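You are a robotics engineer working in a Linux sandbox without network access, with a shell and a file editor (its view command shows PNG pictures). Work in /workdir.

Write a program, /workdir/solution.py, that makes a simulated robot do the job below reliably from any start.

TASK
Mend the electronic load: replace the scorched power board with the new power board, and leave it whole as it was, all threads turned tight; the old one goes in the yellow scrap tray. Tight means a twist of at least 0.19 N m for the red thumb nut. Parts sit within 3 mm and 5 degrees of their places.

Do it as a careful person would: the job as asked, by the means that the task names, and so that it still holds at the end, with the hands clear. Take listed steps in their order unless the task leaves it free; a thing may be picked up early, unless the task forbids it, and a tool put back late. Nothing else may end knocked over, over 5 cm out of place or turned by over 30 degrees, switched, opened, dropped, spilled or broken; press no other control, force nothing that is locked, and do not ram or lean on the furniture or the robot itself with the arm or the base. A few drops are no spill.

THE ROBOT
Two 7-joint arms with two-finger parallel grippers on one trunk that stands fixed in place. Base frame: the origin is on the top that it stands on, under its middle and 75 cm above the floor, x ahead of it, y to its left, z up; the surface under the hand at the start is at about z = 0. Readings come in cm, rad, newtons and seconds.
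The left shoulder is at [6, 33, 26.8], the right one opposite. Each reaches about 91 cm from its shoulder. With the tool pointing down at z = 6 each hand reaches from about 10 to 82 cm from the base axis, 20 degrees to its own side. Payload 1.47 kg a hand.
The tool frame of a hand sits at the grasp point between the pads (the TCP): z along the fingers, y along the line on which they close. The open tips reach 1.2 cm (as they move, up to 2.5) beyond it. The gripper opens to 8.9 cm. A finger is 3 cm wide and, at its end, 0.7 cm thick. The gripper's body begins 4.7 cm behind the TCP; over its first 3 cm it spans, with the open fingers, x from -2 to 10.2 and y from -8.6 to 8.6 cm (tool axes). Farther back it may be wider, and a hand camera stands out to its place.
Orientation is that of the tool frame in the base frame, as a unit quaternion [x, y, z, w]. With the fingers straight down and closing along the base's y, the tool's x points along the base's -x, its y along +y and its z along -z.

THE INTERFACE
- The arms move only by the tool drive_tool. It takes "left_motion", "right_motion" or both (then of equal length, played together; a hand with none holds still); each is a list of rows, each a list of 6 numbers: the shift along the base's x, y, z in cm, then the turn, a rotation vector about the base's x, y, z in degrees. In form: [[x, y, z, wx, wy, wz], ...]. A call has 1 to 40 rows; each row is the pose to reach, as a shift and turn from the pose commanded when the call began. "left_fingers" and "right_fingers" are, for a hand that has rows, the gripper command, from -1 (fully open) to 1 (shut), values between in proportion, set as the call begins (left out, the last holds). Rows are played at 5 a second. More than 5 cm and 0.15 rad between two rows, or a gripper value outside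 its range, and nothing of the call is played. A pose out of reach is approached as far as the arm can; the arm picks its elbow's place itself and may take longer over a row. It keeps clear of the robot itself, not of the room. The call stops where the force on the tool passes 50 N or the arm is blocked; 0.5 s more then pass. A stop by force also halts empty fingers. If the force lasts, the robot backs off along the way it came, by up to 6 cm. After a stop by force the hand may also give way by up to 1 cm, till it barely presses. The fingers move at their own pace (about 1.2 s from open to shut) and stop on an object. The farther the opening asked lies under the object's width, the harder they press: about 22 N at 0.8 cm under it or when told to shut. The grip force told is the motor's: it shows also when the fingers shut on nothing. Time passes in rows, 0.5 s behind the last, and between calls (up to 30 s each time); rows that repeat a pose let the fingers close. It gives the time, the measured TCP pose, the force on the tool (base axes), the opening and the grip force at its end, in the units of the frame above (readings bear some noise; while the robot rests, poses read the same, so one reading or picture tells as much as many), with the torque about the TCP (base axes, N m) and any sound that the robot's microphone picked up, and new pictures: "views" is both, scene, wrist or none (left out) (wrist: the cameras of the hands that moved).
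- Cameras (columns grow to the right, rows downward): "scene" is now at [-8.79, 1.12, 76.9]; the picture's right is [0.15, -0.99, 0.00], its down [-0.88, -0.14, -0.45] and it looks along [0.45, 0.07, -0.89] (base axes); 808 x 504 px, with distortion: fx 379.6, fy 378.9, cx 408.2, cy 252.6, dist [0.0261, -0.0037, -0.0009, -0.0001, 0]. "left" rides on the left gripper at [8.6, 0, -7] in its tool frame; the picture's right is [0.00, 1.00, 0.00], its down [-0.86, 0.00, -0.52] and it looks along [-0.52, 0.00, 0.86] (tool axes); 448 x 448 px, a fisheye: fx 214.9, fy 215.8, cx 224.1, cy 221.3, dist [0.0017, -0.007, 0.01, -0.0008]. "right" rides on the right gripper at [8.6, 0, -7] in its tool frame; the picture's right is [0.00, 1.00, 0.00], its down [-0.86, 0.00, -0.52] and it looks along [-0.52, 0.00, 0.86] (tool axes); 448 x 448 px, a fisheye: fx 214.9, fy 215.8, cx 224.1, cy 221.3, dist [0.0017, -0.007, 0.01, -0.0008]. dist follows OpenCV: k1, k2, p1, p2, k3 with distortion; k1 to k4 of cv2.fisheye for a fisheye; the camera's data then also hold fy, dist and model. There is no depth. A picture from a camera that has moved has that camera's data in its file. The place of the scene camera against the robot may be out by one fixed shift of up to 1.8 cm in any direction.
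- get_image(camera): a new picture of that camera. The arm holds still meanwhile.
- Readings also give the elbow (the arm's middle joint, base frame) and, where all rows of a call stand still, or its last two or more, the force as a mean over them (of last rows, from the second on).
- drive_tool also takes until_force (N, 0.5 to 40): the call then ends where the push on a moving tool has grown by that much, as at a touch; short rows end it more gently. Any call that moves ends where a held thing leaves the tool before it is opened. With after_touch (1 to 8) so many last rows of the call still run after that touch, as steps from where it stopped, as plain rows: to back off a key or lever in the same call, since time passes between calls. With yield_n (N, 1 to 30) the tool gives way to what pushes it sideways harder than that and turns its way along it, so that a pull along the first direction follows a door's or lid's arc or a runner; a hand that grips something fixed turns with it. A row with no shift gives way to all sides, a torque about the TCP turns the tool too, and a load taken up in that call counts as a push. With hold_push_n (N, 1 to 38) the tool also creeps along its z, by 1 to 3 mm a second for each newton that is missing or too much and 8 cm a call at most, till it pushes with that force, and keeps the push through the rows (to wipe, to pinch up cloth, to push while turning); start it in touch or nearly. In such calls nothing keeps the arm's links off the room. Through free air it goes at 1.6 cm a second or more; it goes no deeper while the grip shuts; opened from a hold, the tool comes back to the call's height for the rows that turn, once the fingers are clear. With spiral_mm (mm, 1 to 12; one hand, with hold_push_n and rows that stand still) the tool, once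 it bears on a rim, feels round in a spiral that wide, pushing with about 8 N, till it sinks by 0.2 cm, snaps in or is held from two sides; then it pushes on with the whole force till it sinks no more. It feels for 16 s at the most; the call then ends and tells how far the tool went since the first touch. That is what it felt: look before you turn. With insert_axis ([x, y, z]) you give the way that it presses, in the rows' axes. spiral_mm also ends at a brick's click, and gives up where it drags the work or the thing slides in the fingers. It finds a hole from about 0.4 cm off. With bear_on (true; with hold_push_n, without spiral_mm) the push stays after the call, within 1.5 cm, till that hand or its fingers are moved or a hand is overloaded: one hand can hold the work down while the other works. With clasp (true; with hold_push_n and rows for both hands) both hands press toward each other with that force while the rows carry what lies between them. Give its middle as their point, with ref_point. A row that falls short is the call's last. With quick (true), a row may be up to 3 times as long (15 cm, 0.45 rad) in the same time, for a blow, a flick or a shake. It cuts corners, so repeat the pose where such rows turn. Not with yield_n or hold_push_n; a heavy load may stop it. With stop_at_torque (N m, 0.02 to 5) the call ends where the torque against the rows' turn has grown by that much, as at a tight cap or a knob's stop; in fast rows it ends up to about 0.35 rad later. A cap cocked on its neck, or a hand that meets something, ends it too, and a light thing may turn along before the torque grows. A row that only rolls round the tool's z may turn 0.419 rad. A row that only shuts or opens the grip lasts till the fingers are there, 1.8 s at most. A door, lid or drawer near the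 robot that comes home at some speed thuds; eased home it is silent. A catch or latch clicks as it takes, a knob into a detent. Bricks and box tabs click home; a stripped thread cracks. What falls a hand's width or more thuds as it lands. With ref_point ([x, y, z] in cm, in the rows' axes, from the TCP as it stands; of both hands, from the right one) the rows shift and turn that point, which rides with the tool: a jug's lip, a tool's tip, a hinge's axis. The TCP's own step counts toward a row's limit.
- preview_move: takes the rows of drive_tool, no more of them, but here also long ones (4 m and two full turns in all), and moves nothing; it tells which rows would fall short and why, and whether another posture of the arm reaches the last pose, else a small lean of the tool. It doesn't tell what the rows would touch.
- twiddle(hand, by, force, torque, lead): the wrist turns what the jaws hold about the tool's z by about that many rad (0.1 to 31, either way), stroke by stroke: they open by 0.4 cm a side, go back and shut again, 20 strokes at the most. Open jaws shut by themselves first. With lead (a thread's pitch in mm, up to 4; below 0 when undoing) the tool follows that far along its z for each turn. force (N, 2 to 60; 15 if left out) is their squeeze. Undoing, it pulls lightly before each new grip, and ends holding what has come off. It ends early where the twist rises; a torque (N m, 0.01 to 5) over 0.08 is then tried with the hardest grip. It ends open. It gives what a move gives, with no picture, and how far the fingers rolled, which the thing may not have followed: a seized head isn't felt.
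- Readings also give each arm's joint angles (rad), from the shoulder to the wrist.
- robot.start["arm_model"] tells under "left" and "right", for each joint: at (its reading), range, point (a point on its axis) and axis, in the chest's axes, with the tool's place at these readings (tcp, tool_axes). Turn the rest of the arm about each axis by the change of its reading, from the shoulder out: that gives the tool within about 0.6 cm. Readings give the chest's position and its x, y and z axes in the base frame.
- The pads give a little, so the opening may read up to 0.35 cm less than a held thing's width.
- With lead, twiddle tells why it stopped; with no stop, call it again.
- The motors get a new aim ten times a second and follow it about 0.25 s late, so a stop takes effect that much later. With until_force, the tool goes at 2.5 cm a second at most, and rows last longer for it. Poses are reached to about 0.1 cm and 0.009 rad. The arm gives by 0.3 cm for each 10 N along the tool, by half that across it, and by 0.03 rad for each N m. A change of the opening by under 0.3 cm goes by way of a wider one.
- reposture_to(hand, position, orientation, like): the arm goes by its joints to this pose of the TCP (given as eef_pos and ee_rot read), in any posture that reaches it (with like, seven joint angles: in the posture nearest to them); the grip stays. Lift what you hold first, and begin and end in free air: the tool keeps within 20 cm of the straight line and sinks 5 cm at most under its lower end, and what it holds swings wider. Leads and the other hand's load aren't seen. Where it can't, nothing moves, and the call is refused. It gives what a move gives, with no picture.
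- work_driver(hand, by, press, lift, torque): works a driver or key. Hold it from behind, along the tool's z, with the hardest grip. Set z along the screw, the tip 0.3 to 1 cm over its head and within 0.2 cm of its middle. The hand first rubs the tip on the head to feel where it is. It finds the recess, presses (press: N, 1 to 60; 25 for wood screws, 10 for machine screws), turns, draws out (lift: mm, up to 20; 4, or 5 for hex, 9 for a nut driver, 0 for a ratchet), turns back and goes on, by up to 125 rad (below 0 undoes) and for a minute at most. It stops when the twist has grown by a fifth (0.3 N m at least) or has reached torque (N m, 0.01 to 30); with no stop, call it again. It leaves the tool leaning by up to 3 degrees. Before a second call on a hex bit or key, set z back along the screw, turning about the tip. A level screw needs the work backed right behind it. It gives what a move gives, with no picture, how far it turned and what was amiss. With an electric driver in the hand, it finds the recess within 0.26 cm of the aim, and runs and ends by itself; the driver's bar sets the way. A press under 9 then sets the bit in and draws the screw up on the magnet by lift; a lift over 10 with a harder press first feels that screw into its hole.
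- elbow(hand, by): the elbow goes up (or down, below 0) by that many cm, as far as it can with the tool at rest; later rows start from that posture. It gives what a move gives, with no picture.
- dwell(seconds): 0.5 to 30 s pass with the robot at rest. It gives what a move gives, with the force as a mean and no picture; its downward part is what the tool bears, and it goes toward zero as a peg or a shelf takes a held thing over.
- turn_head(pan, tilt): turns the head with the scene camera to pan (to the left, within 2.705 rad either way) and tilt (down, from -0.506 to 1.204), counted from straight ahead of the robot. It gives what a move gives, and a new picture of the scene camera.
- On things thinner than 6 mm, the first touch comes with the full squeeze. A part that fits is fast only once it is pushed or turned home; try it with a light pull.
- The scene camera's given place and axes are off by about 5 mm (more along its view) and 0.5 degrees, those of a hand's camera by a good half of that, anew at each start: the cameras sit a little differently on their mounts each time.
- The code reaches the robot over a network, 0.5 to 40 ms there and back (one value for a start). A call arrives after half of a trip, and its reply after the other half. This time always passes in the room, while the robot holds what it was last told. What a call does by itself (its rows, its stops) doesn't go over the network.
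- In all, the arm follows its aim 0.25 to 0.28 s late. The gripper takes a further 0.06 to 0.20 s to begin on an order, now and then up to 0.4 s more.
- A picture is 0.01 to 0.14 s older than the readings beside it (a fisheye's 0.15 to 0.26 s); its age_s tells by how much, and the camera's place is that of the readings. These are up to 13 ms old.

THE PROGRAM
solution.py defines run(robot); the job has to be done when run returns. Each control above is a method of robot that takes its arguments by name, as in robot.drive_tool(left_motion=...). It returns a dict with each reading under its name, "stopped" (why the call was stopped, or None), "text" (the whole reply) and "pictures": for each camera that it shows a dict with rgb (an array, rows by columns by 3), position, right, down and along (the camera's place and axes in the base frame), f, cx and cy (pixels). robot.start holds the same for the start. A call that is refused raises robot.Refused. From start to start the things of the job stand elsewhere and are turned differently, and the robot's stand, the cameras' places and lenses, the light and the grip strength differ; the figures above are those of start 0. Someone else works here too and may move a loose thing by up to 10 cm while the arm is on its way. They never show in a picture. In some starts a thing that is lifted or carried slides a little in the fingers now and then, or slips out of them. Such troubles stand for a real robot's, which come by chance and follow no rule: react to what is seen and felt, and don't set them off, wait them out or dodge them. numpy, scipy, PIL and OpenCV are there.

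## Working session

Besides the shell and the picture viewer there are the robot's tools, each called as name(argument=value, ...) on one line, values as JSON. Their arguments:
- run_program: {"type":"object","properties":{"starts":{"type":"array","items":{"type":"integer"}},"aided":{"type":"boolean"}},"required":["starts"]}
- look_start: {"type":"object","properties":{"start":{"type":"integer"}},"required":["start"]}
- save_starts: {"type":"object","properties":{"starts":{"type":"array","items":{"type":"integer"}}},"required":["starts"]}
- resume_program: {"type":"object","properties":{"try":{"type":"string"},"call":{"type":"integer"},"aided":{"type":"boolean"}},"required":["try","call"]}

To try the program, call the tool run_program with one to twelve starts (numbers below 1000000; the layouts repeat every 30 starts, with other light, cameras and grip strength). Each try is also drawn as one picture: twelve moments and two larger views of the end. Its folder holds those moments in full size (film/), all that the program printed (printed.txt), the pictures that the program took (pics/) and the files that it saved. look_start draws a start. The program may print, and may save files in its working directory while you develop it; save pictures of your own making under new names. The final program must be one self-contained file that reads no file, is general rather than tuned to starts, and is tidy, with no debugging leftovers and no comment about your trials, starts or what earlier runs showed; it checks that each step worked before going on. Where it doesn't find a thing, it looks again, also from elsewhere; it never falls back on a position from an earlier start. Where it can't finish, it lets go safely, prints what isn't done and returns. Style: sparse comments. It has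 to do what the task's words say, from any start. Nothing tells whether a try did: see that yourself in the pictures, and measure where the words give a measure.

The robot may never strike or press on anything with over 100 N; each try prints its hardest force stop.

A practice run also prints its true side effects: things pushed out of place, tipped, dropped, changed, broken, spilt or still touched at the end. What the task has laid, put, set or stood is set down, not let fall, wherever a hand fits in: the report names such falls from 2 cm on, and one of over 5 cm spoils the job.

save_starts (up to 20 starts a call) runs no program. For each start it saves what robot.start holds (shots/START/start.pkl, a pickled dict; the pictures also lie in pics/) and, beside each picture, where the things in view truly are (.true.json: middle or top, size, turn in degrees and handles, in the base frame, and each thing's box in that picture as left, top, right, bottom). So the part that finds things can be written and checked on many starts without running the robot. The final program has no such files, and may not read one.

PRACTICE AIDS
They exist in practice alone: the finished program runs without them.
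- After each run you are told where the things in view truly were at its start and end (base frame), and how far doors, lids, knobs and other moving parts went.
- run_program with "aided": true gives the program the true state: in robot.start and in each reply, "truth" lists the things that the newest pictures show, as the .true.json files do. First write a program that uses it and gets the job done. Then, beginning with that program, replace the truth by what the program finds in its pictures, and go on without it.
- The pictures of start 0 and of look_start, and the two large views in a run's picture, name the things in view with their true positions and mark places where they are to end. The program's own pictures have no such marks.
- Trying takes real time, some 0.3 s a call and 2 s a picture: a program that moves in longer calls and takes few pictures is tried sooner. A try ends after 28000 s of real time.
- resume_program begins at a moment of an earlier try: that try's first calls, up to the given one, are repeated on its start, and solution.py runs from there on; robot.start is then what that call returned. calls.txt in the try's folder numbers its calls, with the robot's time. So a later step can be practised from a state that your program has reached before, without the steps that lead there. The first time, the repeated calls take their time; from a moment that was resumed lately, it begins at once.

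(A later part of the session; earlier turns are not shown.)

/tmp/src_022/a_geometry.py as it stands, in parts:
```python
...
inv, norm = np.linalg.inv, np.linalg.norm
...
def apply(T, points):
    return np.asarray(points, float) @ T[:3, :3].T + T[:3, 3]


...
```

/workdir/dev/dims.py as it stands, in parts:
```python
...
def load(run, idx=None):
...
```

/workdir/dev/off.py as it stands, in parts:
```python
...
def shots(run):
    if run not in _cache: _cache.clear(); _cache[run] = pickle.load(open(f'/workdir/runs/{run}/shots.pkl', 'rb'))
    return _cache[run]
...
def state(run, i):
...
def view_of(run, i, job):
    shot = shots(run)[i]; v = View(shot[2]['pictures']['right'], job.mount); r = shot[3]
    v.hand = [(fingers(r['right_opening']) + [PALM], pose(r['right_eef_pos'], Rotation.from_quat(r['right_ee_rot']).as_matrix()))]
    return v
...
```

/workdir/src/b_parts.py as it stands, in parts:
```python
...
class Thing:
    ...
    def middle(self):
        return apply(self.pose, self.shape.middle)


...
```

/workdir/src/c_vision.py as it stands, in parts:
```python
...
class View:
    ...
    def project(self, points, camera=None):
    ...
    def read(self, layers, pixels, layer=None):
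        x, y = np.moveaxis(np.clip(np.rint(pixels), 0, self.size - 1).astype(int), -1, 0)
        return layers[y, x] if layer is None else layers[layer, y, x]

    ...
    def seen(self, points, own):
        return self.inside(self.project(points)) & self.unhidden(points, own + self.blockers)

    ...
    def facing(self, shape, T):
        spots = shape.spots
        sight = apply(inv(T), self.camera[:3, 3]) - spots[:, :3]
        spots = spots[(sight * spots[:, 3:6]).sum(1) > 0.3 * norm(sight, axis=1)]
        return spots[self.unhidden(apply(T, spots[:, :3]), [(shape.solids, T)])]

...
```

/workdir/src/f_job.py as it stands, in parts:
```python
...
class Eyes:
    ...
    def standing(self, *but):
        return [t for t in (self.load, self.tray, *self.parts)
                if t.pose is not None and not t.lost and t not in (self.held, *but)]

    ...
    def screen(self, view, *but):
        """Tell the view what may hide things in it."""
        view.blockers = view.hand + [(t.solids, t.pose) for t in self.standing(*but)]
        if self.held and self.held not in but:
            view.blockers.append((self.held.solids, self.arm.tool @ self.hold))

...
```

resume_program(try="022_start115", call=256, aided=true)

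```text
start 115: the program ran to its end; ended at 663 s after 533 calls; force stops 0; side effects: none; picture: runs/024_start115/film.png
truly, at the start (base frame, cm): new power board middle [22.3, 4.2, 0.9], turned -81.0 degrees; heat sink middle [37.4, 19.0, 6.5], turned -90.0 degrees; cooling fan middle [37.4, 19.0, 9.0], turned -90.0 degrees; red thumb nut middle [37.4, 24.6, 9.4], turned -90.0 degrees; red thumb nut middle [37.4, 13.4, 9.4], turned -90.0 degrees; scorched power board middle [36.0, 19.0, 5.5], turned -90.0 degrees; scrap top [43.0, 4.0, 0.4], turned -90.0 degrees; orange cube relay middle [40.5, -8.9, 2.9], turned -90.0 degrees; round buzzer middle [45.5, -8.9, 1.9], turned -90.0 degrees; yellow scrap tray middle [43.0, 4.0, 1.4], turned -90.0 degrees; purple driver module middle [45.5, -14.1, 2.1], turned -90.0 degrees; red driver module middle [35.5, -8.9, 2.1], turned -90.0 degrees; three-way terminal middle [40.5, -14.1, 2.1], turned -90.0 degrees; blue cube relay middle [30.5, -8.9, 2.9], turned -90.0 degrees; electronic load middle [36.0, 19.0, 4.6], turned -90.0 degrees; four-way terminal middle [35.5, -14.1, 2.1], turned -90.0 degrees
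truly, at the end (base frame, cm): new power board middle [22.3, 4.2, 0.9], turned -81.0 degrees; heat sink middle [24.7, 18.6, 2.3], turned -94.0 degrees; cooling fan middle [14.0, 10.0, 0.9], turned -135.0 degrees; white spacer middle [26.0, -1.9, 1.2], turned -90.0 degrees; white spacer middle [19.9, -3.0, 1.2], turned 0.0 degrees; red thumb nut middle [31.1, 6.0, 1.0], turned 29.0 degrees; red thumb nut middle [29.9, 2.8, 1.0], turned 33.0 degrees; scorched power board middle [36.0, 19.0, 5.5], turned -90.0 degrees; scrap top [43.0, 4.0, 0.4], turned -90.0 degrees; blue cube relay middle [30.5, -8.9, 2.9], turned -90.0 degrees; blue cube relay middle [25.5, -8.9, 2.9], turned -90.0 degrees; yellow flat fuse middle [30.5, -14.1, 2.1], turned -90.0 degrees; red driver module middle [35.5, -8.9, 2.1], turned -90.0 degrees; two-way terminal middle [25.5, -14.1, 2.1], turned -90.0 degrees; four-way terminal middle [35.5, -14.1, 2.1], turned -90.0 degrees; orange cube relay middle [40.5, -8.9, 2.9], turned -90.0 degrees
heat sink: the fingers met something above the heat sink
heat sink: the hand did not get where it was sent
heat sink: the heat sink does not stay in its place
heat sink: the heat sink does not stay in its place
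heat sink: the heat sink does not stay in its place
heat sink: the heat sink does not stay in its place
Not done: take off the heat sink.
```

resume_program(try="022_start77", call=269, aided=true)

```text
start 77: the program ran to its end; ended at 412 s after 69 calls; force stops 0; side effects: ld sink is still touched; picture: runs/025_start77/film.png
truly, at the start (base frame, cm): new power board middle [3.3, 17.0, 0.9], turned -131.0 degrees; heat sink middle [27.4, 19.0, 6.5], turned -90.0 degrees; cooling fan middle [27.4, 19.0, 9.0], turned -90.0 degrees; white spacer middle [27.4, 24.6, 6.9], turned -90.0 degrees; red thumb nut middle [27.4, 24.6, 9.4], turned -90.0 degrees; red thumb nut middle [27.4, 13.4, 9.4], turned -90.0 degrees; scorched power board middle [26.0, 19.0, 5.5], turned -90.0 degrees; scrap top [33.0, 4.0, 0.4], turned -90.0 degrees; electronic load leaflet middle [57.8, 16.2, 13.3], turned -91.0 degrees; yellow scrap tray middle [33.0, 4.0, 1.4], turned -90.0 degrees; orange cube relay middle [30.5, -8.9, 2.9], turned -90.0 degrees; round buzzer middle [35.5, -8.9, 1.9], turned -90.0 degrees; electronic load middle [26.0, 19.0, 4.6], turned -90.0 degrees; red driver module middle [25.5, -8.9, 2.1], turned -90.0 degrees; purple driver module middle [35.5, -14.1, 2.1], turned -90.0 degrees; three-way terminal middle [30.5, -14.1, 2.1], turned -90.0 degrees
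truly, at the end (base frame, cm): new power board middle [3.3, 17.0, 0.9], turned -131.0 degrees; heat sink middle [27.6, 18.9, 6.6], turned -90.0 degrees; cooling fan middle [8.0, -12.0, 0.9], turned -90.0 degrees; white spacer middle [23.8, 23.7, 5.4], turned -179.0 degrees; white spacer middle [27.4, 13.4, 7.1], turned -88.0 degrees; red thumb nut middle [15.0, 15.0, 1.0], turned 57.0 degrees; red thumb nut middle [13.9, -1.0, 1.0], turned 24.0 degrees; scorched power board middle [26.0, 19.0, 5.5], turned -90.0 degrees; scrap top [33.0, 4.0, 0.4], turned -90.0 degrees; electronic load middle [26.0, 19.0, 4.6], turned -90.0 degrees; yellow scrap tray middle [33.0, 4.0, 1.4], turned -90.0 degrees; blue cube relay middle [20.5, -8.9, 2.9], turned -90.0 degrees; red driver module middle [25.5, -8.9, 2.1], turned -90.0 degrees; blue cube relay middle [15.5, -8.9, 2.9], turned -90.0 degrees; orange cube relay middle [30.5, -8.9, 2.9], turned -90.0 degrees; electronic load leaflet middle [57.8, 16.2, 13.3], turned -91.0 degrees
left spacer: there is no free way for the hand
left spacer: the hand did not get where it was sent
left spacer: the hand did not get where it was sent
left spacer: the hand did not get where it was sent
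left spacer: the hand did not get where it was sent
left spacer: the hand did not get where it was sent
Not done: take off the left spacer.
The hand could not withdraw: there is no free way for the hand.
```

```bash
cd /workdir; for r in 023_start91 024_start115 025_start77; do echo == $r; grep -v " go \[" runs/$r/notes.txt | cut -c1-210 | head -75; done
```

```text
== 023_start91
   0   -1  293.8 spot load [0.79 0.67 0.67 0.79 0.67 0.36] [35.93 18.24 -0.  ] 1.1 False
   0   -1  293.8 spot scrap tray [0.66 0.89 0.65 0.89 0.89 0.44] [43.97  3.51  0.  ] 0.4 False
   0   -1  293.8 spot new board [0.85 0.85 0.85 0.28 0.23 0.32] [21.51 23.98 -0.  ] 145.9 False
   0   -1  293.8 STEP take off the right nut
   0   -1  293.8 hunt right nut
   2   -1  293.8 travel 0 2 top 16.0
   4   -1  298.0 TRUE [(LOST,rightnut,([30.9,6.,1.]),0,0)]
   6    0  298.0 travel 0 13 top 16.0
   8    0  301.6 TRUE [(LOST,rightnut,([30.9,6.,1.]),0,0)]
   8    1  301.6 fallen right nut [(0.23, 0, 47.6, 6.9, 0.4), (0.23, 0, 47.6, 6.9, 0.4), (0.23, 1, 48.0, 6.5, 0.4), (0.22, 1, 47.9, 6.5, 0.4), (0.18, 1, 47.7, 6.4, 0.4)]
  10    1  301.6 travel 0 13 top 16.0
  12    1  307.4 TRUE [(LOST,rightnut,([30.9,6.,1.]),0,0)]
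  12    2  307.4 fallen right nut [(0.27, 1, 47.6, 6.9, 0.4), (0.24, 0, 47.6, 6.9, 0.4), (0.23, 0, 47.6, 6.9, 0.4), (0.22, 1, 47.4, 7.2, 0.4)]
  14    2  307.4 travel 0 9 top 16.0
  16    2  312.2 TRUE [(LOST,rightnut,([30.9,6.,1.]),0,0)]
  16    3  312.2 fallen right nut [(0.32, 1, 47.6, 6.9, 0.4), (0.28, 0, 47.5, 6.9, 0.4), (0.28, 0, 47.5, 6.9, 0.4), (0.27, 0, 47.5, 6.9, 0.4), (0.23, 1, 47.4, 7.2, 0.4)]
  18    3  312.2 travel 0 37 top 16.0
  21    3  323.3 TRUE [(LOST,rightnut,([30.9,6.,1.]),0,0)]
  21    4  323.3 fallen right nut [(0.39, 2, 47.3, 7.0, 0.4), (0.32, 1, 47.6, 6.9, 0.4), (0.29, 1, 47.6, 6.9, 0.4), (0.26, 0, 47.6, 6.9, 0.4), (0.26, 0, 47.6, 6.9, 0.4), (0.26, 0, 47.6, 6.9, 0.4)]
  23    4  323.3 travel 0 9 top 16.0
  25    4  328.7 TRUE [(LOST,rightnut,([30.9,6.,1.]),0,0)]
  27    5  328.7 travel 0 19 top 16.0
  29    5  333.5 TRUE [(LOST,rightnut,([30.9,6.,1.]),0,0)]
  29    6  333.5 fallen right nut []
  32    6  333.5 travel 0 19 top 16.0
  34    6  340.0 TRUE [(LOST,rightnut,([30.9,6.,1.]),0,0)]
  38    7  340.0 travel 2 36 top 18.0
  40    7  348.2 TRUE [(LOST,rightnut,([30.9,6.,1.]),0,0)]
  40    8  348.2 fallen right nut []
  42    8  348.2 travel 0 19 top 16.0
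  44    8  354.8 TRUE [(LOST,rightnut,([30.9,6.,1.]),0,0)]
  46    9  354.8 travel 0 19 top 16.0
  48    9  359.6 TRUE [(LOST,rightnut,([30.9,6.,1.]),0,0)]
  48   10  359.6 fallen right nut [(0.55, 3, 47.3, 6.9, 0.4), (0.32, 2, 47.4, 6.8, 0.4), (0.31, 2, 47.4, 6.8, 0.4), (0.31, 0, 47.5, 6.8, 0.4), (0.31, 0, 47.5, 6.8, 0.4), (0.28, 2, 47.6, 6.9, 0.4)]
  51   10  359.6 travel 0 19 top 16.0
  53   10  366.3 TRUE [(LOST,rightnut,([30.9,6.,1.]),0,0)]
  56   11  366.3 travel 0 19 top 16.0
  58   11  371.1 TRUE [(LOST,rightnut,([30.9,6.,1.]),0,0)]
  58   12  371.1 fallen right nut [(0.04, 3, 31.0, 10.7, 4.5), (0.03, 1, 32.3, 11.0, 4.5), (0.03, 1, 31.0, 11.2, 4.5), (0.03, 1, 32.3, 11.1, 4.5), (0.02, 1, 32.3, 11.1, 4.5), (0.02, 1, 30.9, 11.2, 4.5)]
  60   12  371.1 travel 0 19 top 16.0
  62   12  378.0 TRUE [(LOST,rightnut,([30.9,6.,1.]),0,0)]
  64   13  378.0 travel 0 19 top 16.0
  66   13  382.8 TRUE [(LOST,rightnut,([30.9,6.,1.]),0,0)]
  66   14  382.8 fallen right nut [(0.27, 0, 47.5, 7.0, 0.4), (0.22, 1, 47.3, 6.5, 0.4), (0.22, 1, 47.3, 6.5, 0.4), (0.21, 1, 47.3, 6.5, 0.4)]
  68   14  382.8 travel 0 19 top 16.0
  70   14  389.6 TRUE [(LOST,rightnut,([30.9,6.,1.]),0,0)]
  72   15  389.6 travel 0 19 top 16.0
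  74   15  394.4 TRUE [(LOST,rightnut,([30.9,6.,1.]),0,0)]
  74   16  394.4 fallen right nut []
  76   16  394.4 travel 0 19 top 16.0
  78   16  400.6 TRUE [(LOST,rightnut,([30.9,6.,1.]),0,0)]
  80   17  400.6 travel 0 19 top 16.0
  82   17  405.4 TRUE [(LOST,rightnut,([30.9,6.,1.]),0,0)]
  82   18  405.4 fallen right nut [(0.13, 3, 36.0, -7.6, -0.0), (0.12, 3, 36.5, -7.6, 0.0)]
  83   18  405.4 drag right nut [47.51  6.87  5.61] [-4.33 -2.5   0.  ]
  84   18  405.4 travel 0 21 top 16.0
  88   18  423.9 hunt right nut
  90   18  423.9 travel 0 5 top 16.0
  92   18  427.1 TRUE [(LOST,rightnut,([46.4,5.7,1.6]),0,59)]
  94   19  427.1 travel 0 13 top 16.0
  96   19  430.6 TRUE [(LOST,rightnut,([46.4,5.7,1.6]),0,59)]
  96   20  430.6 fallen right nut [(0.61, 3, 46.4, 5.6, 0.4), (0.61, 3, 46.4, 5.6, 0.4), (0.61, 3, 46.4, 5.6, 0.4), (0.35, 2, 46.3, 5.8, 0.4), (0.35, 2, 46.3, 5.8, 0.4), (0.34, 2, 46.3, 5.8, 0.4)]
  97   20  430.6 drag right nut [46.48  5.43  5.61] [-4.83 -1.29  0.  ]
  98   20  430.6 travel 0 15 top 16.0
 102   20  449.1 hunt right nut
 104   20  449.1 travel 0 5 top 16.0
 106   20  452.3 TRUE [(LOST,rightnut,([45.3,5.6,1.6]),0,59)]
 108   21  452.3 travel 0 13 top 16.0
 110   21  455.9 TRUE [(LOST,rightnut,([45.3,5.6,1.6]),0,59)]
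 110   22  455.9 fallen right nut [(0.62, 3, 45.3, 5.5, 0.4), (0.62, 3, 45.3, 5.5, 0.4), (0.62, 3, 45.3, 5.5, 0.4), (0.49, 2, 45.3, 5.6, 0.4), (0.49, 2, 45.3, 5.6, 0.4), (0.36, 2, 45.1, 5.4, 0.4)]
 111   22  455.9 grasp right nut [180  15   0   0]
 112   22  455.9 travel 0 7 top 16.0
 116   22  463.6 TRUE [(off,rightnut,([-0.,0.08,0.05]),0,59)]
 116   23  463.6 spot right nut [0.71] [45.29  5.56  0.4 ] 80.7 0.08
 126   23  469.1 travel 0 27 top 10.6
== 024_start115
   0   -1  378.1 spot load [0.81 0.68 0.42 0.67 0.81 0.43] [35.84 19.07 -0.  ] 0.3 False
   0   -1  378.1 spot scrap tray [0.66 0.86 0.86 0.66 0.66 0.86] [43.8   4.35  0.  ] 0.0 False
   0   -1  378.1 spot new board [0.91 0.92 0.92 0.44 0.36 0.33] [23.04  4.52  0.  ] 9.3 False
   0   -1  378.1 STEP take off the heat sink
   0   -1  378.1 hunt heat sink
   2   -1  378.1 travel 0 2 top 16.1
   4   -1  382.0 TRUE [(LOST,heatsink,([24.6,18.5,2.3]),-4,90)]
   6    0  382.0 travel 0 13 top 16.0
   8    0  385.6 TRUE [(LOST,heatsink,([24.6,18.5,2.3]),-4,90)]
   8    1  385.6 fallen heat sink [(0.32, 0, 32.2, 20.3, 5.9), (0.24, 1, 24.7, 13.7, 0.0), (0.11, 1, 24.4, 9.9, 0.0), (0.1, 1, 24.7, 9.9, 0.0), (0.0, 1, 24.4, 16.0, 0.0)]
  10    1  385.6 travel 0 13 top 16.0
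  12    1  394.4 TRUE [(LOST,heatsink,([24.6,18.5,2.3]),-4,90)]
  12    2  394.4 fallen heat sink [(0.35, 1, 24.4, 16.0, -0.0), (0.21, 0, 34.3, 13.4, 4.2), (0.21, 0, 34.3, 13.4, 4.2), (0.14, 1, 24.4, 9.9, -0.0), (0.12, 1, 24.6, 9.9, 0.0)]
  14    2  394.4 travel 0 9 top 16.0
  16    2  402.4 TRUE [(LOST,heatsink,([24.6,18.5,2.3]),-4,90)]
  16    3  402.4 fallen heat sink [(0.47, 1, 24.6, 18.5, -0.0), (0.47, 1, 24.6, 18.5, -0.0), (0.41, 0, 34.3, 13.3, 4.2), (0.41, 0, 34.3, 13.3, 4.2), (0.32, 1, 24.7, 19.3, -0.0)]
  17    3  402.4 grasp heat sink [0 0 0 0]
  18    3  402.4 travel 0 36 top 16.0
  23    3  418.8 TRUE [(off,heatsink,([-0.,-0.02,-0.]),0,90)]
  23    4  418.8 spot heat sink [ 0.47 -0.12 -0.12 -0.12 -0.12 -0.12 -0.12] [24.55 18.51  0.  ] -3.9 0.07
  25    4  421.5 TROUBLE heat sink the fingers met something above the heat sink
  26    4  423.6 hunt heat sink
  28    4  423.6 travel 0 5 top 16.0
  30    4  425.9 TRUE [(LOST,heatsink,([24.7,18.6,2.3]),0,90)]
  32    5  425.9 travel 0 13 top 16.0
  33    5  427.9 ODD [('right hand out of reach, approached as far as the arm can', 'row 7 (row 7: the arm would meet the other arm; short by 0.8 cm and 0.122 rad)')]
  33    5  427.9 TROUBLE heat sink the hand did not get where it was sent
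  33    5  427.9 hunt heat sink
  35    5  427.9 travel 0 6 top 16.0
  37    5  430.1 TRUE [(LOST,heatsink,([24.7,18.6,2.3]),0,90)]
  40    6  430.1 travel 2 30 top 18.0
  42    6  437.0 TRUE [(LOST,heatsink,([24.7,18.6,2.3]),0,90)]
  42    7  437.0 fallen heat sink [(0.44, 0, 34.2, 19.7, 5.0), (0.29, 1, 20.7, -0.3, -0.0), (0.28, 1, 31.3, 20.0, 4.5), (0.26, 1, 32.6, 19.6, 6.5), (0.25, 1, 34.6, 19.9, 4.7), (0.25, 1, 31.5, 15.2, 4.5)]
  44    7  437.0 travel 0 13 top 16.0
  46    7  445.5 TRUE [(LOST,heatsink,([24.7,18.6,2.3]),0,90)]
  46    8  445.5 fallen heat sink [(0.42, 0, 32.6, 20.8, 6.3), (0.41, 0, 32.6, 20.8, 6.3), (0.34, 1, 20.6, -0.2, 0.0), (0.32, 0, 32.6, 17.4, 5.6), (0.3, 0, 32.7, 17.9, 6.8), (0.29, 0, 32.7, 17.4, 5.6)]
  48    8  445.5 travel 0 9 top 16.0
  50    8  453.8 TRUE [(LOST,heatsink,([24.7,18.6,2.3]),0,90)]
  50    9  453.8 fallen heat sink [(0.53, 0, 32.7, 20.8, 6.4), (0.53, 0, 32.7, 20.8, 6.4), (0.51, 0, 32.7, 17.4, 5.6), (0.5, 0, 32.7, 20.8, 6.3), (0.5, 0, 32.7, 17.4, 5.7), (0.49, 0, 32.7, 17.6, 5.7)]
  57    9  453.8 grasp heat sink [-90   8   0   0]
  58    9  453.8 travel 0 23 top 16.0
  62    9  467.5 TRUE [(off,heatsink,([-7.97,-2.87,-5.18]),-4,90)]
  62   10  467.5 spot heat sink [0.26 0.   0.   0.   0.   0.   0.  ] [32.7  20.57  6.36] -0.4 0.26
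  62   10  467.5 hunt heat sink
  64   10  467.5 travel 0 11 top 16.0
  66   10  471.0 TRUE [(off,heatsink,([-7.97,-2.87,-5.18]),-4,90)]
  66   11  471.0 spot heat sink [ 0.52  0.   -0.12  0.   -0.12 -0.12 -0.12] [32.42 20.86  6.36] -3.6 0.61
  72   11  471.0 grasp heat sink [-90   8   0   0]
  73   11  471.0 travel 0 11 top 16.0
  77   11  477.2 TRUE [(off,heatsink,([-7.76,-2.91,-5.18]),0,90)]
  77   12  477.2 spot heat sink [0.26 0.   0.   0.   0.   0.   0.  ] [32.64 21.24  6.36] -3.8 0.45
  77   12  477.2 hunt heat sink
  79   12  477.2 travel 0 11 top 16.0
  81   12  480.7 TRUE [(off,heatsink,([-7.76,-2.91,-5.18]),0,90)]
  81   13  480.7 spot heat sink [ 0.5   0.   -0.12 -0.12  0.   -0.12 -0.12] [32.34 20.84  6.36] -4.6 0.19
  87   13  480.7 grasp heat sink [-90   8   0   0]
  88   13  480.7 travel 0 11 top 16.0
  92   13  486.9 TRUE [(off,heatsink,([-7.69,-2.89,-5.18]),1,90)]
  92   14  486.9 spot heat sink [0.24 0.   0.   0.   0.   0.   0.  ] [32.41 21.3   6.36] -7.7 0.69
  92   14  486.9 hunt heat sink
  94   14  486.9 travel 0 11 top 16.0
  96   14  490.4 TRUE [(off,heatsink,([-7.69,-2.89,-5.18]),1,90)]
  96   15  490.4 spot heat sink [ 0.5   0.   -0.12 -0.12  0.   -0.12 -0.12] [32.35 20.87  6.36] -4.5 0.03
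 102   15  490.4 grasp heat sink [-90   8   0   0]
 103   15  490.4 travel 0 11 top 16.0
 107   15  496.7 TRUE [(off,heatsink,([-7.7,-2.91,-5.18]),0,90)]
 107   16  496.7 spot heat sink [0.27 0.   0.   0.   0.   0.   0.  ] [32.7  21.46  6.36] -3.2 0.81
 107   16  496.7 hunt heat sink
 109   16  496.7 travel 0 11 top 16.0
 111   16  500.2 TRUE [(off,heatsink,([-7.7,-2.91,-5.18]),0,90)]
 111   17  500.2 spot heat sink [ 0.51  0.   -0.12  0.   -0.12 -0.12 -0.12] [32.47 20.83  6.36] -4.4 0.13
 117   17  500.2 grasp heat sink [-90   8   0   0]
 118   17  500.2 travel 0 11 top 16.0
 122   17  506.5 TRUE [(off,heatsink,([-7.81,-2.88,-5.18]),0,90)]
 122   18  506.5 spot heat sink [0.26 0.   0.   0.   0.   0.   0.  ] [32.74 21.34  6.36] -2.5 0.74
== 025_start77
   0   -1  375.4 spot load [0.71 0.55 0.71 0.55 0.71 0.34] [25.26 19.24 -0.  ] 0.2 False
   0   -1  375.4 spot scrap tray [0.67 0.83 0.83 0.83 0.83 0.83] [33.19  4.77  0.  ] 0.1 False
   0   -1  375.4 spot new board [0.91 0.91 0.91 0.11 0.12 0.31] [ 3.45 17.7   0.  ] -40.7 False
   0   -1  375.4 STEP take off the left spacer
   0   -1  375.4 hunt left spacer
   3   -1  375.4 travel 0 2 top 16.0
   5   -1  380.8 TRUE [(LOST,leftspacer,([23.8,23.7,5.4]),0,90)]
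   8    0  380.8 travel 2 30 top 18.0
  10    0  387.9 TRUE [(LOST,leftspacer,([23.8,23.7,5.4]),0,90)]
  10    1  387.9 fallen left spacer [(0.61, 1, 23.7, 23.7, 4.5), (0.61, 1, 23.7, 23.7, 4.5), (0.22, 1, 21.7, 15.3, 4.5), (0.19, 1, 21.6, 23.1, 4.5), (0.11, 1, 21.7, 13.0, 4.5), (0.07, 0, 23.6, 23.6, 4.5)]
  11    1  387.9 drag left spacer [23.74 23.71  8.83] [-2.17  1.25  0.  ]
  12    1  387.9 travel 0 6 top 16.0
  15    1  400.3 ODD [('right hand out of reach, approached as far as the arm can', 'row 7 (row 7: the arm would meet the other arm; short by 0.3 cm and 0.0 rad)')]
  16    1  401.2 ODD [('right hand out of reach, approached as far as the arm can', 'row 2 (row 2: the arm would meet the other arm; short by 0.7 cm and 0.0 rad)')]
  16    1  401.2 hunt left spacer
  23    1  401.2 TROUBLE left spacer there is no free way for the hand
  25    1  403.4 ODD [('right hand out of reach, approached as far as the arm can', 'row 1 (row 1: the arm would meet the other arm; short by 0.3 cm and 0.0 rad)')]
  25    1  403.4 hunt left spacer
  31    1  403.4 travel 2 46 top 20.0
  32    1  404.7 ODD [('right hand out of reach, approached as far as the arm can', 'row 1 (row 1: the arm would meet the other arm; short by 2.5 cm and 0.0 rad)')]
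  32    1  404.7 TROUBLE left spacer the hand did not get where it was sent
  33    1  405.4 ODD [('right hand out of reach, approached as far as the arm can', 'row 1 (row 1: the arm would meet the other arm; short by 0.4 cm and 0.0 rad)')]
  33    1  405.4 hunt left spacer
  39    1  405.4 travel 2 46 top 20.0
  40    1  406.3 ODD [('right hand out of reach, approached as far as the arm can', 'row 1 (row 1: the arm would meet the other arm; short by 1.3 cm and 0.0 rad)')]
  40    1  406.3 TROUBLE left spacer the hand did not get where it was sent
  41    1  407.0 ODD [('right hand out of reach, approached as far as the arm can', 'row 1 (row 1: the arm would meet the other arm; short by 0.4 cm and 0.0 rad)')]
  41    1  407.0 hunt left spacer
  47    1  407.0 travel 2 46 top 20.0
  48    1  407.8 ODD [('right hand out of reach, approached as far as the arm can', 'row 1 (row 1: the arm would meet the other arm; short by 1.3 cm and 0.0 rad)')]
  48    1  407.8 TROUBLE left spacer the hand did not get where it was sent
  49    1  408.6 ODD [('right hand out of reach, approached as far as the arm can', 'row 1 (row 1: the arm would meet the other arm; short by 0.4 cm and 0.0 rad)')]
  49    1  408.6 hunt left spacer
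  55    1  408.6 travel 2 46 top 20.0
  56    1  409.4 ODD [('right hand out of reach, approached as far as the arm can', 'row 1 (row 1: the arm would meet the other arm; short by 1.3 cm and 0.0 rad)')]
  56    1  409.4 TROUBLE left spacer the hand did not get where it was sent
  57    1  410.1 ODD [('right hand out of reach, approached as far as the arm can', 'row 1 (row 1: the arm would meet the other arm; short by 0.4 cm and 0.0 rad)')]
  57    1  410.1 hunt left spacer
  63    1  410.1 travel 2 46 top 20.0
  64    1  410.9 ODD [('right hand out of reach, approached as far as the arm can', 'row 1 (row 1: the arm would meet the other arm; short by 1.3 cm and 0.0 rad)')]
  64    1  410.9 TROUBLE left spacer the hand did not get where it was sent
  65    1  411.6 ODD [('right hand out of reach, approached as far as the arm can', 'row 1 (row 1: the arm would meet the other arm; short by 0.4 cm and 0.0 rad)')]
```

```bash
cd /workdir; python3 - <<'EOF'
import pickle, numpy as np
np.set_printoptions(precision=2, suppress=True, linewidth=200)
st, log = pickle.load(open('/workdir/runs/025_start77/log.pkl', 'rb'))
for i, (n, k, r) in enumerate(log[:36]):
    if i < 10: continue
    if isinstance(r, dict): print(i, n, np.array(k.get('right_motion', [[0]]))[[0, -1], :3].tolist().__repr__()[:0], np.array(k.get('right_motion', [[0]]))[-1], r.get('right_eef_pos'), r.get('right_ee_rot'), r.get('right_wrist_force'), r.get('right_opening'), str(r.get('stopped'))[:50], r.get('right_elbow'))
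    else: print(i, n, r[:170].replace('\n', ' '))
EOF
cat > dev/t_rib.py <<'EOF'
exec(open('/workdir/dev/off.py').read())
for run in ['016_start37', '016_start42', '016_start45', '016_start47', '016_start53', '022_start80', '022_start90', '022_start100', '022_start94', '022_start101']:
    sh = shots(run); job = state(run, 8); row = {}
    for i in range(8, len(sh), 2):
        st = sh[i][2]['state']
        for t in (job.load, job.tray, *job.parts):
            e = st['poses'][t.name]; t.pose, t.seated = e[:2]; t.lost = len(e) > 2 and (e[3] or e[2] > 0)
        job.held = next((p for p in job.parts if p.name == st['held']), None); job.hold = st['hold']; job.arm.reply = sh[i][3]
        v = view_of(run, i, job)
        L = np.log(np.float32(sh[i][2]['pictures']['right']['rgb']).mean(2) + 12); L = cv2.GaussianBlur(L, (0, 0), 0.7)
        E = cv2.medianBlur(np.uint8(np.clip(abs(L - cv2.GaussianBlur(L, (0, 0), 3)) * 500, 0, 255)), 11) / 500
        for p in (job.sink, job.fan, job.old, job.load):
            if p not in job.standing() or norm(p.middle() - v.camera[:3, 3]) > 30: continue
            job.screen(v, p); s = v.facing(p.shape, p.pose); s = s[v.seen(apply(p.pose, s[:, :3]), [])]
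            if p is job.sink: s = s[s[:, 2] > 2.5]
            if len(s) < 15: continue
            row.setdefault(p.name.split()[-1], []).append(np.median(v.read(E, v.project(apply(p.pose, s[:, :3])))))
    print(run, {k: np.percentile(v, [0, 50, 100]).round(2).tolist() for k, v in sorted(row.items())})
EOF
python3 dev/t_rib.py
```

```text
10 preview_move right hand would fall short: row 4 (row 4: the arm would meet the other arm; short by 1.1 cm and 0.0 rad; another posture of the arm reaches the last pose)
11 preview_move every row is in reach
12 drive_tool  [  5.23   2.4   -4.15  -0.01   0.03 -39.97] [23.71, 23.7, 11.83] [0.965, 0.26, 0.001, 0.003] [-0.3, 0.2, -1.0] 0.01 None [16.15, -15.9, 49.26]
13 drive_tool  [ 0.01  0.   -3.6   0.    0.    0.  ] [23.72, 23.76, 8.7] [0.966, 0.26, 0.001, 0.003] [0.1, 0.3, 0.4] 0.01 stopped in row 24 (right hand): the force on the t [16.87, -15.01, 47.82]
14 drive_tool  [-2.17  1.25  0.    0.    0.    0.  ] [21.81, 24.83, 8.83] [0.965, 0.261, 0.002, 0.002] [0.1, -0.7, 2.3] 0.01 None [15.95, -14.4, 47.75]
15 drive_tool  [0. 0. 3. 0. 0. 0.] [21.76, 24.86, 8.83] [0.965, 0.261, 0.002, 0.002] [-0.5, 1.1, 2.7] 0.01 None [15.95, -14.4, 47.75]
16 preview_move right hand would fall short: row 1, 6, 7, 8 (row 1: the arm would meet the other arm; short by 9.2 cm and 0.0 rad; no clear posture reaches the last pose from here; it do
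17 preview_move right hand would fall short: row 1, 5, 6, 7 (row 1: the arm would meet the other arm; short by 9.2 cm and 0.0 rad; no clear posture reaches the last pose from here; it do
18 preview_move right hand would fall short: row 1 (row 1: the arm would meet the other arm; short by 9.2 cm and 0.0 rad; another posture of the arm reaches the last pose)
19 preview_move right hand would fall short: row 1 (row 1: the arm would meet the other arm; short by 1.3 cm and 0.0 rad; another posture of the arm reaches the last pose)
20 preview_move right hand would fall short: row 1 (row 1: the arm would meet the other arm; short by 1.3 cm and 0.0 rad; another posture of the arm reaches the last pose)
21 preview_move right hand would fall short: row 1 (row 1: the arm would meet the other arm; short by 1.3 cm and 0.0 rad; another posture of the arm reaches the last pose)
22 preview_move right hand would fall short: row 1, 2 (row 1: the arm would meet the other arm; short by 1.3 cm and 0.0 rad; another posture of the arm reaches the last pose)
23 drive_tool  [0. 0. 0. 0. 0. 0.] [21.8, 24.77, 8.77] [0.966, 0.257, 0.002, 0.002] [-0.3, -1.0, 0.9] 3.42 None [15.95, -14.4, 47.75]
24 drive_tool  [0. 0. 3. 0. 0. 0.] [21.8, 24.78, 8.79] [0.966, 0.257, 0.002, 0.002] [-0.5, 0.6, 0.0] 3.42 None [15.95, -14.4, 47.75]
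25 preview_move right hand would fall short: row 1, 6, 7, 8 (row 1: the arm would meet the other arm; short by 9.2 cm and 0.0 rad; no clear posture reaches the last pose from here; it do
26 preview_move right hand would fall short: row 1, 5, 6, 7 (row 1: the arm would meet the other arm; short by 9.2 cm and 0.0 rad; no clear posture reaches the last pose from here; it do
27 preview_move right hand would fall short: row 1 (row 1: the arm would meet the other arm; short by 9.2 cm and 0.0 rad; another posture of the arm reaches the last pose)
28 preview_move right hand would fall short: row 1 (row 1: the arm would meet the other arm; short by 2.5 cm and 0.0 rad; another posture of the arm reaches the last pose)
29 preview_move right hand would fall short: row 1 (row 1: the arm would meet the other arm; short by 2.5 cm and 0.0 rad; another posture of the arm reaches the last pose)
30 preview_move every row is in reach
31 drive_tool  [  6.62 -18.42   9.21  -0.23   0.33 130.2 ] [21.8, 24.86, 8.86] [0.965, 0.261, 0.001, 0.001] [0.0, 1.7, 0.7] 8.75 None [15.95, -14.4, 47.75]
32 drive_tool  [0. 0. 3. 0. 0. 0.] [21.83, 24.81, 8.85] [0.965, 0.261, 0.001, 0.001] [-0.4, 2.2, -0.6] 8.75 None [16.21, -14.45, 48.06]
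33 preview_move right hand would fall short: row 1, 6, 7, 8 (row 1: the arm would meet the other arm; short by 9.2 cm and 0.0 rad; no clear posture reaches the last pose from here; it do
34 preview_move right hand would fall short: row 1, 5, 6, 7 (row 1: the arm would meet the other arm; short by 9.2 cm and 0.0 rad; no clear posture reaches the last pose from here; it do
35 preview_move right hand would fall short: row 1 (row 1: the arm would meet the other arm; short by 9.2 cm and 0.0 rad; another posture of the arm reaches the last pose)
016_start37 {'board': [0.06, 0.08, 0.12], 'fan': [0.03, 0.06, 0.09], 'load': [0.01, 0.02, 0.07], 'sink': [0.08, 0.19, 0.31]}
016_start42 {'board': [0.05, 0.09, 0.15], 'fan': [0.0, 0.03, 0.07], 'load': [0.0, 0.02, 0.06], 'sink': [0.13, 0.23, 0.39]}
016_start45 {'board': [0.06, 0.08, 0.1], 'fan': [0.03, 0.05, 0.08], 'load': [0.01, 0.02, 0.07], 'sink': [0.1, 0.19, 0.27]}
016_start47 {'board': [0.05, 0.11, 0.14], 'fan': [0.02, 0.05, 0.09], 'load': [0.0, 0.01, 0.05], 'sink': [0.15, 0.23, 0.4]}
016_start53 {'board': [0.06, 0.1, 0.21], 'fan': [0.01, 0.03, 0.14], 'load': [0.01, 0.02, 0.1], 'sink': [0.16, 0.29, 0.35]}
022_start80 {'board': [0.07, 0.11, 0.25], 'fan': [0.01, 0.03, 0.09], 'load': [0.01, 0.02, 0.07], 'sink': [0.14, 0.19, 0.3]}
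022_start90 {'board': [0.04, 0.08, 0.14], 'fan': [0.01, 0.03, 0.07], 'load': [0.0, 0.02, 0.08], 'sink': [0.03, 0.26, 0.39]}
022_start100 {'board': [0.05, 0.11, 0.17], 'fan': [0.02, 0.03, 0.07], 'load': [0.0, 0.02, 0.08], 'sink': [0.14, 0.29, 0.38]}
022_start94 {'board': [0.06, 0.09, 0.09], 'fan': [0.01, 0.03, 0.07], 'load': [0.01, 0.02, 0.09], 'sink': [0.04, 0.2, 0.28]}
022_start101 {'board': [0.04, 0.08, 0.14], 'fan': [0.01, 0.02, 0.08], 'load': [0.0, 0.01, 0.03], 'sink': [0.18, 0.33, 0.35]}
```

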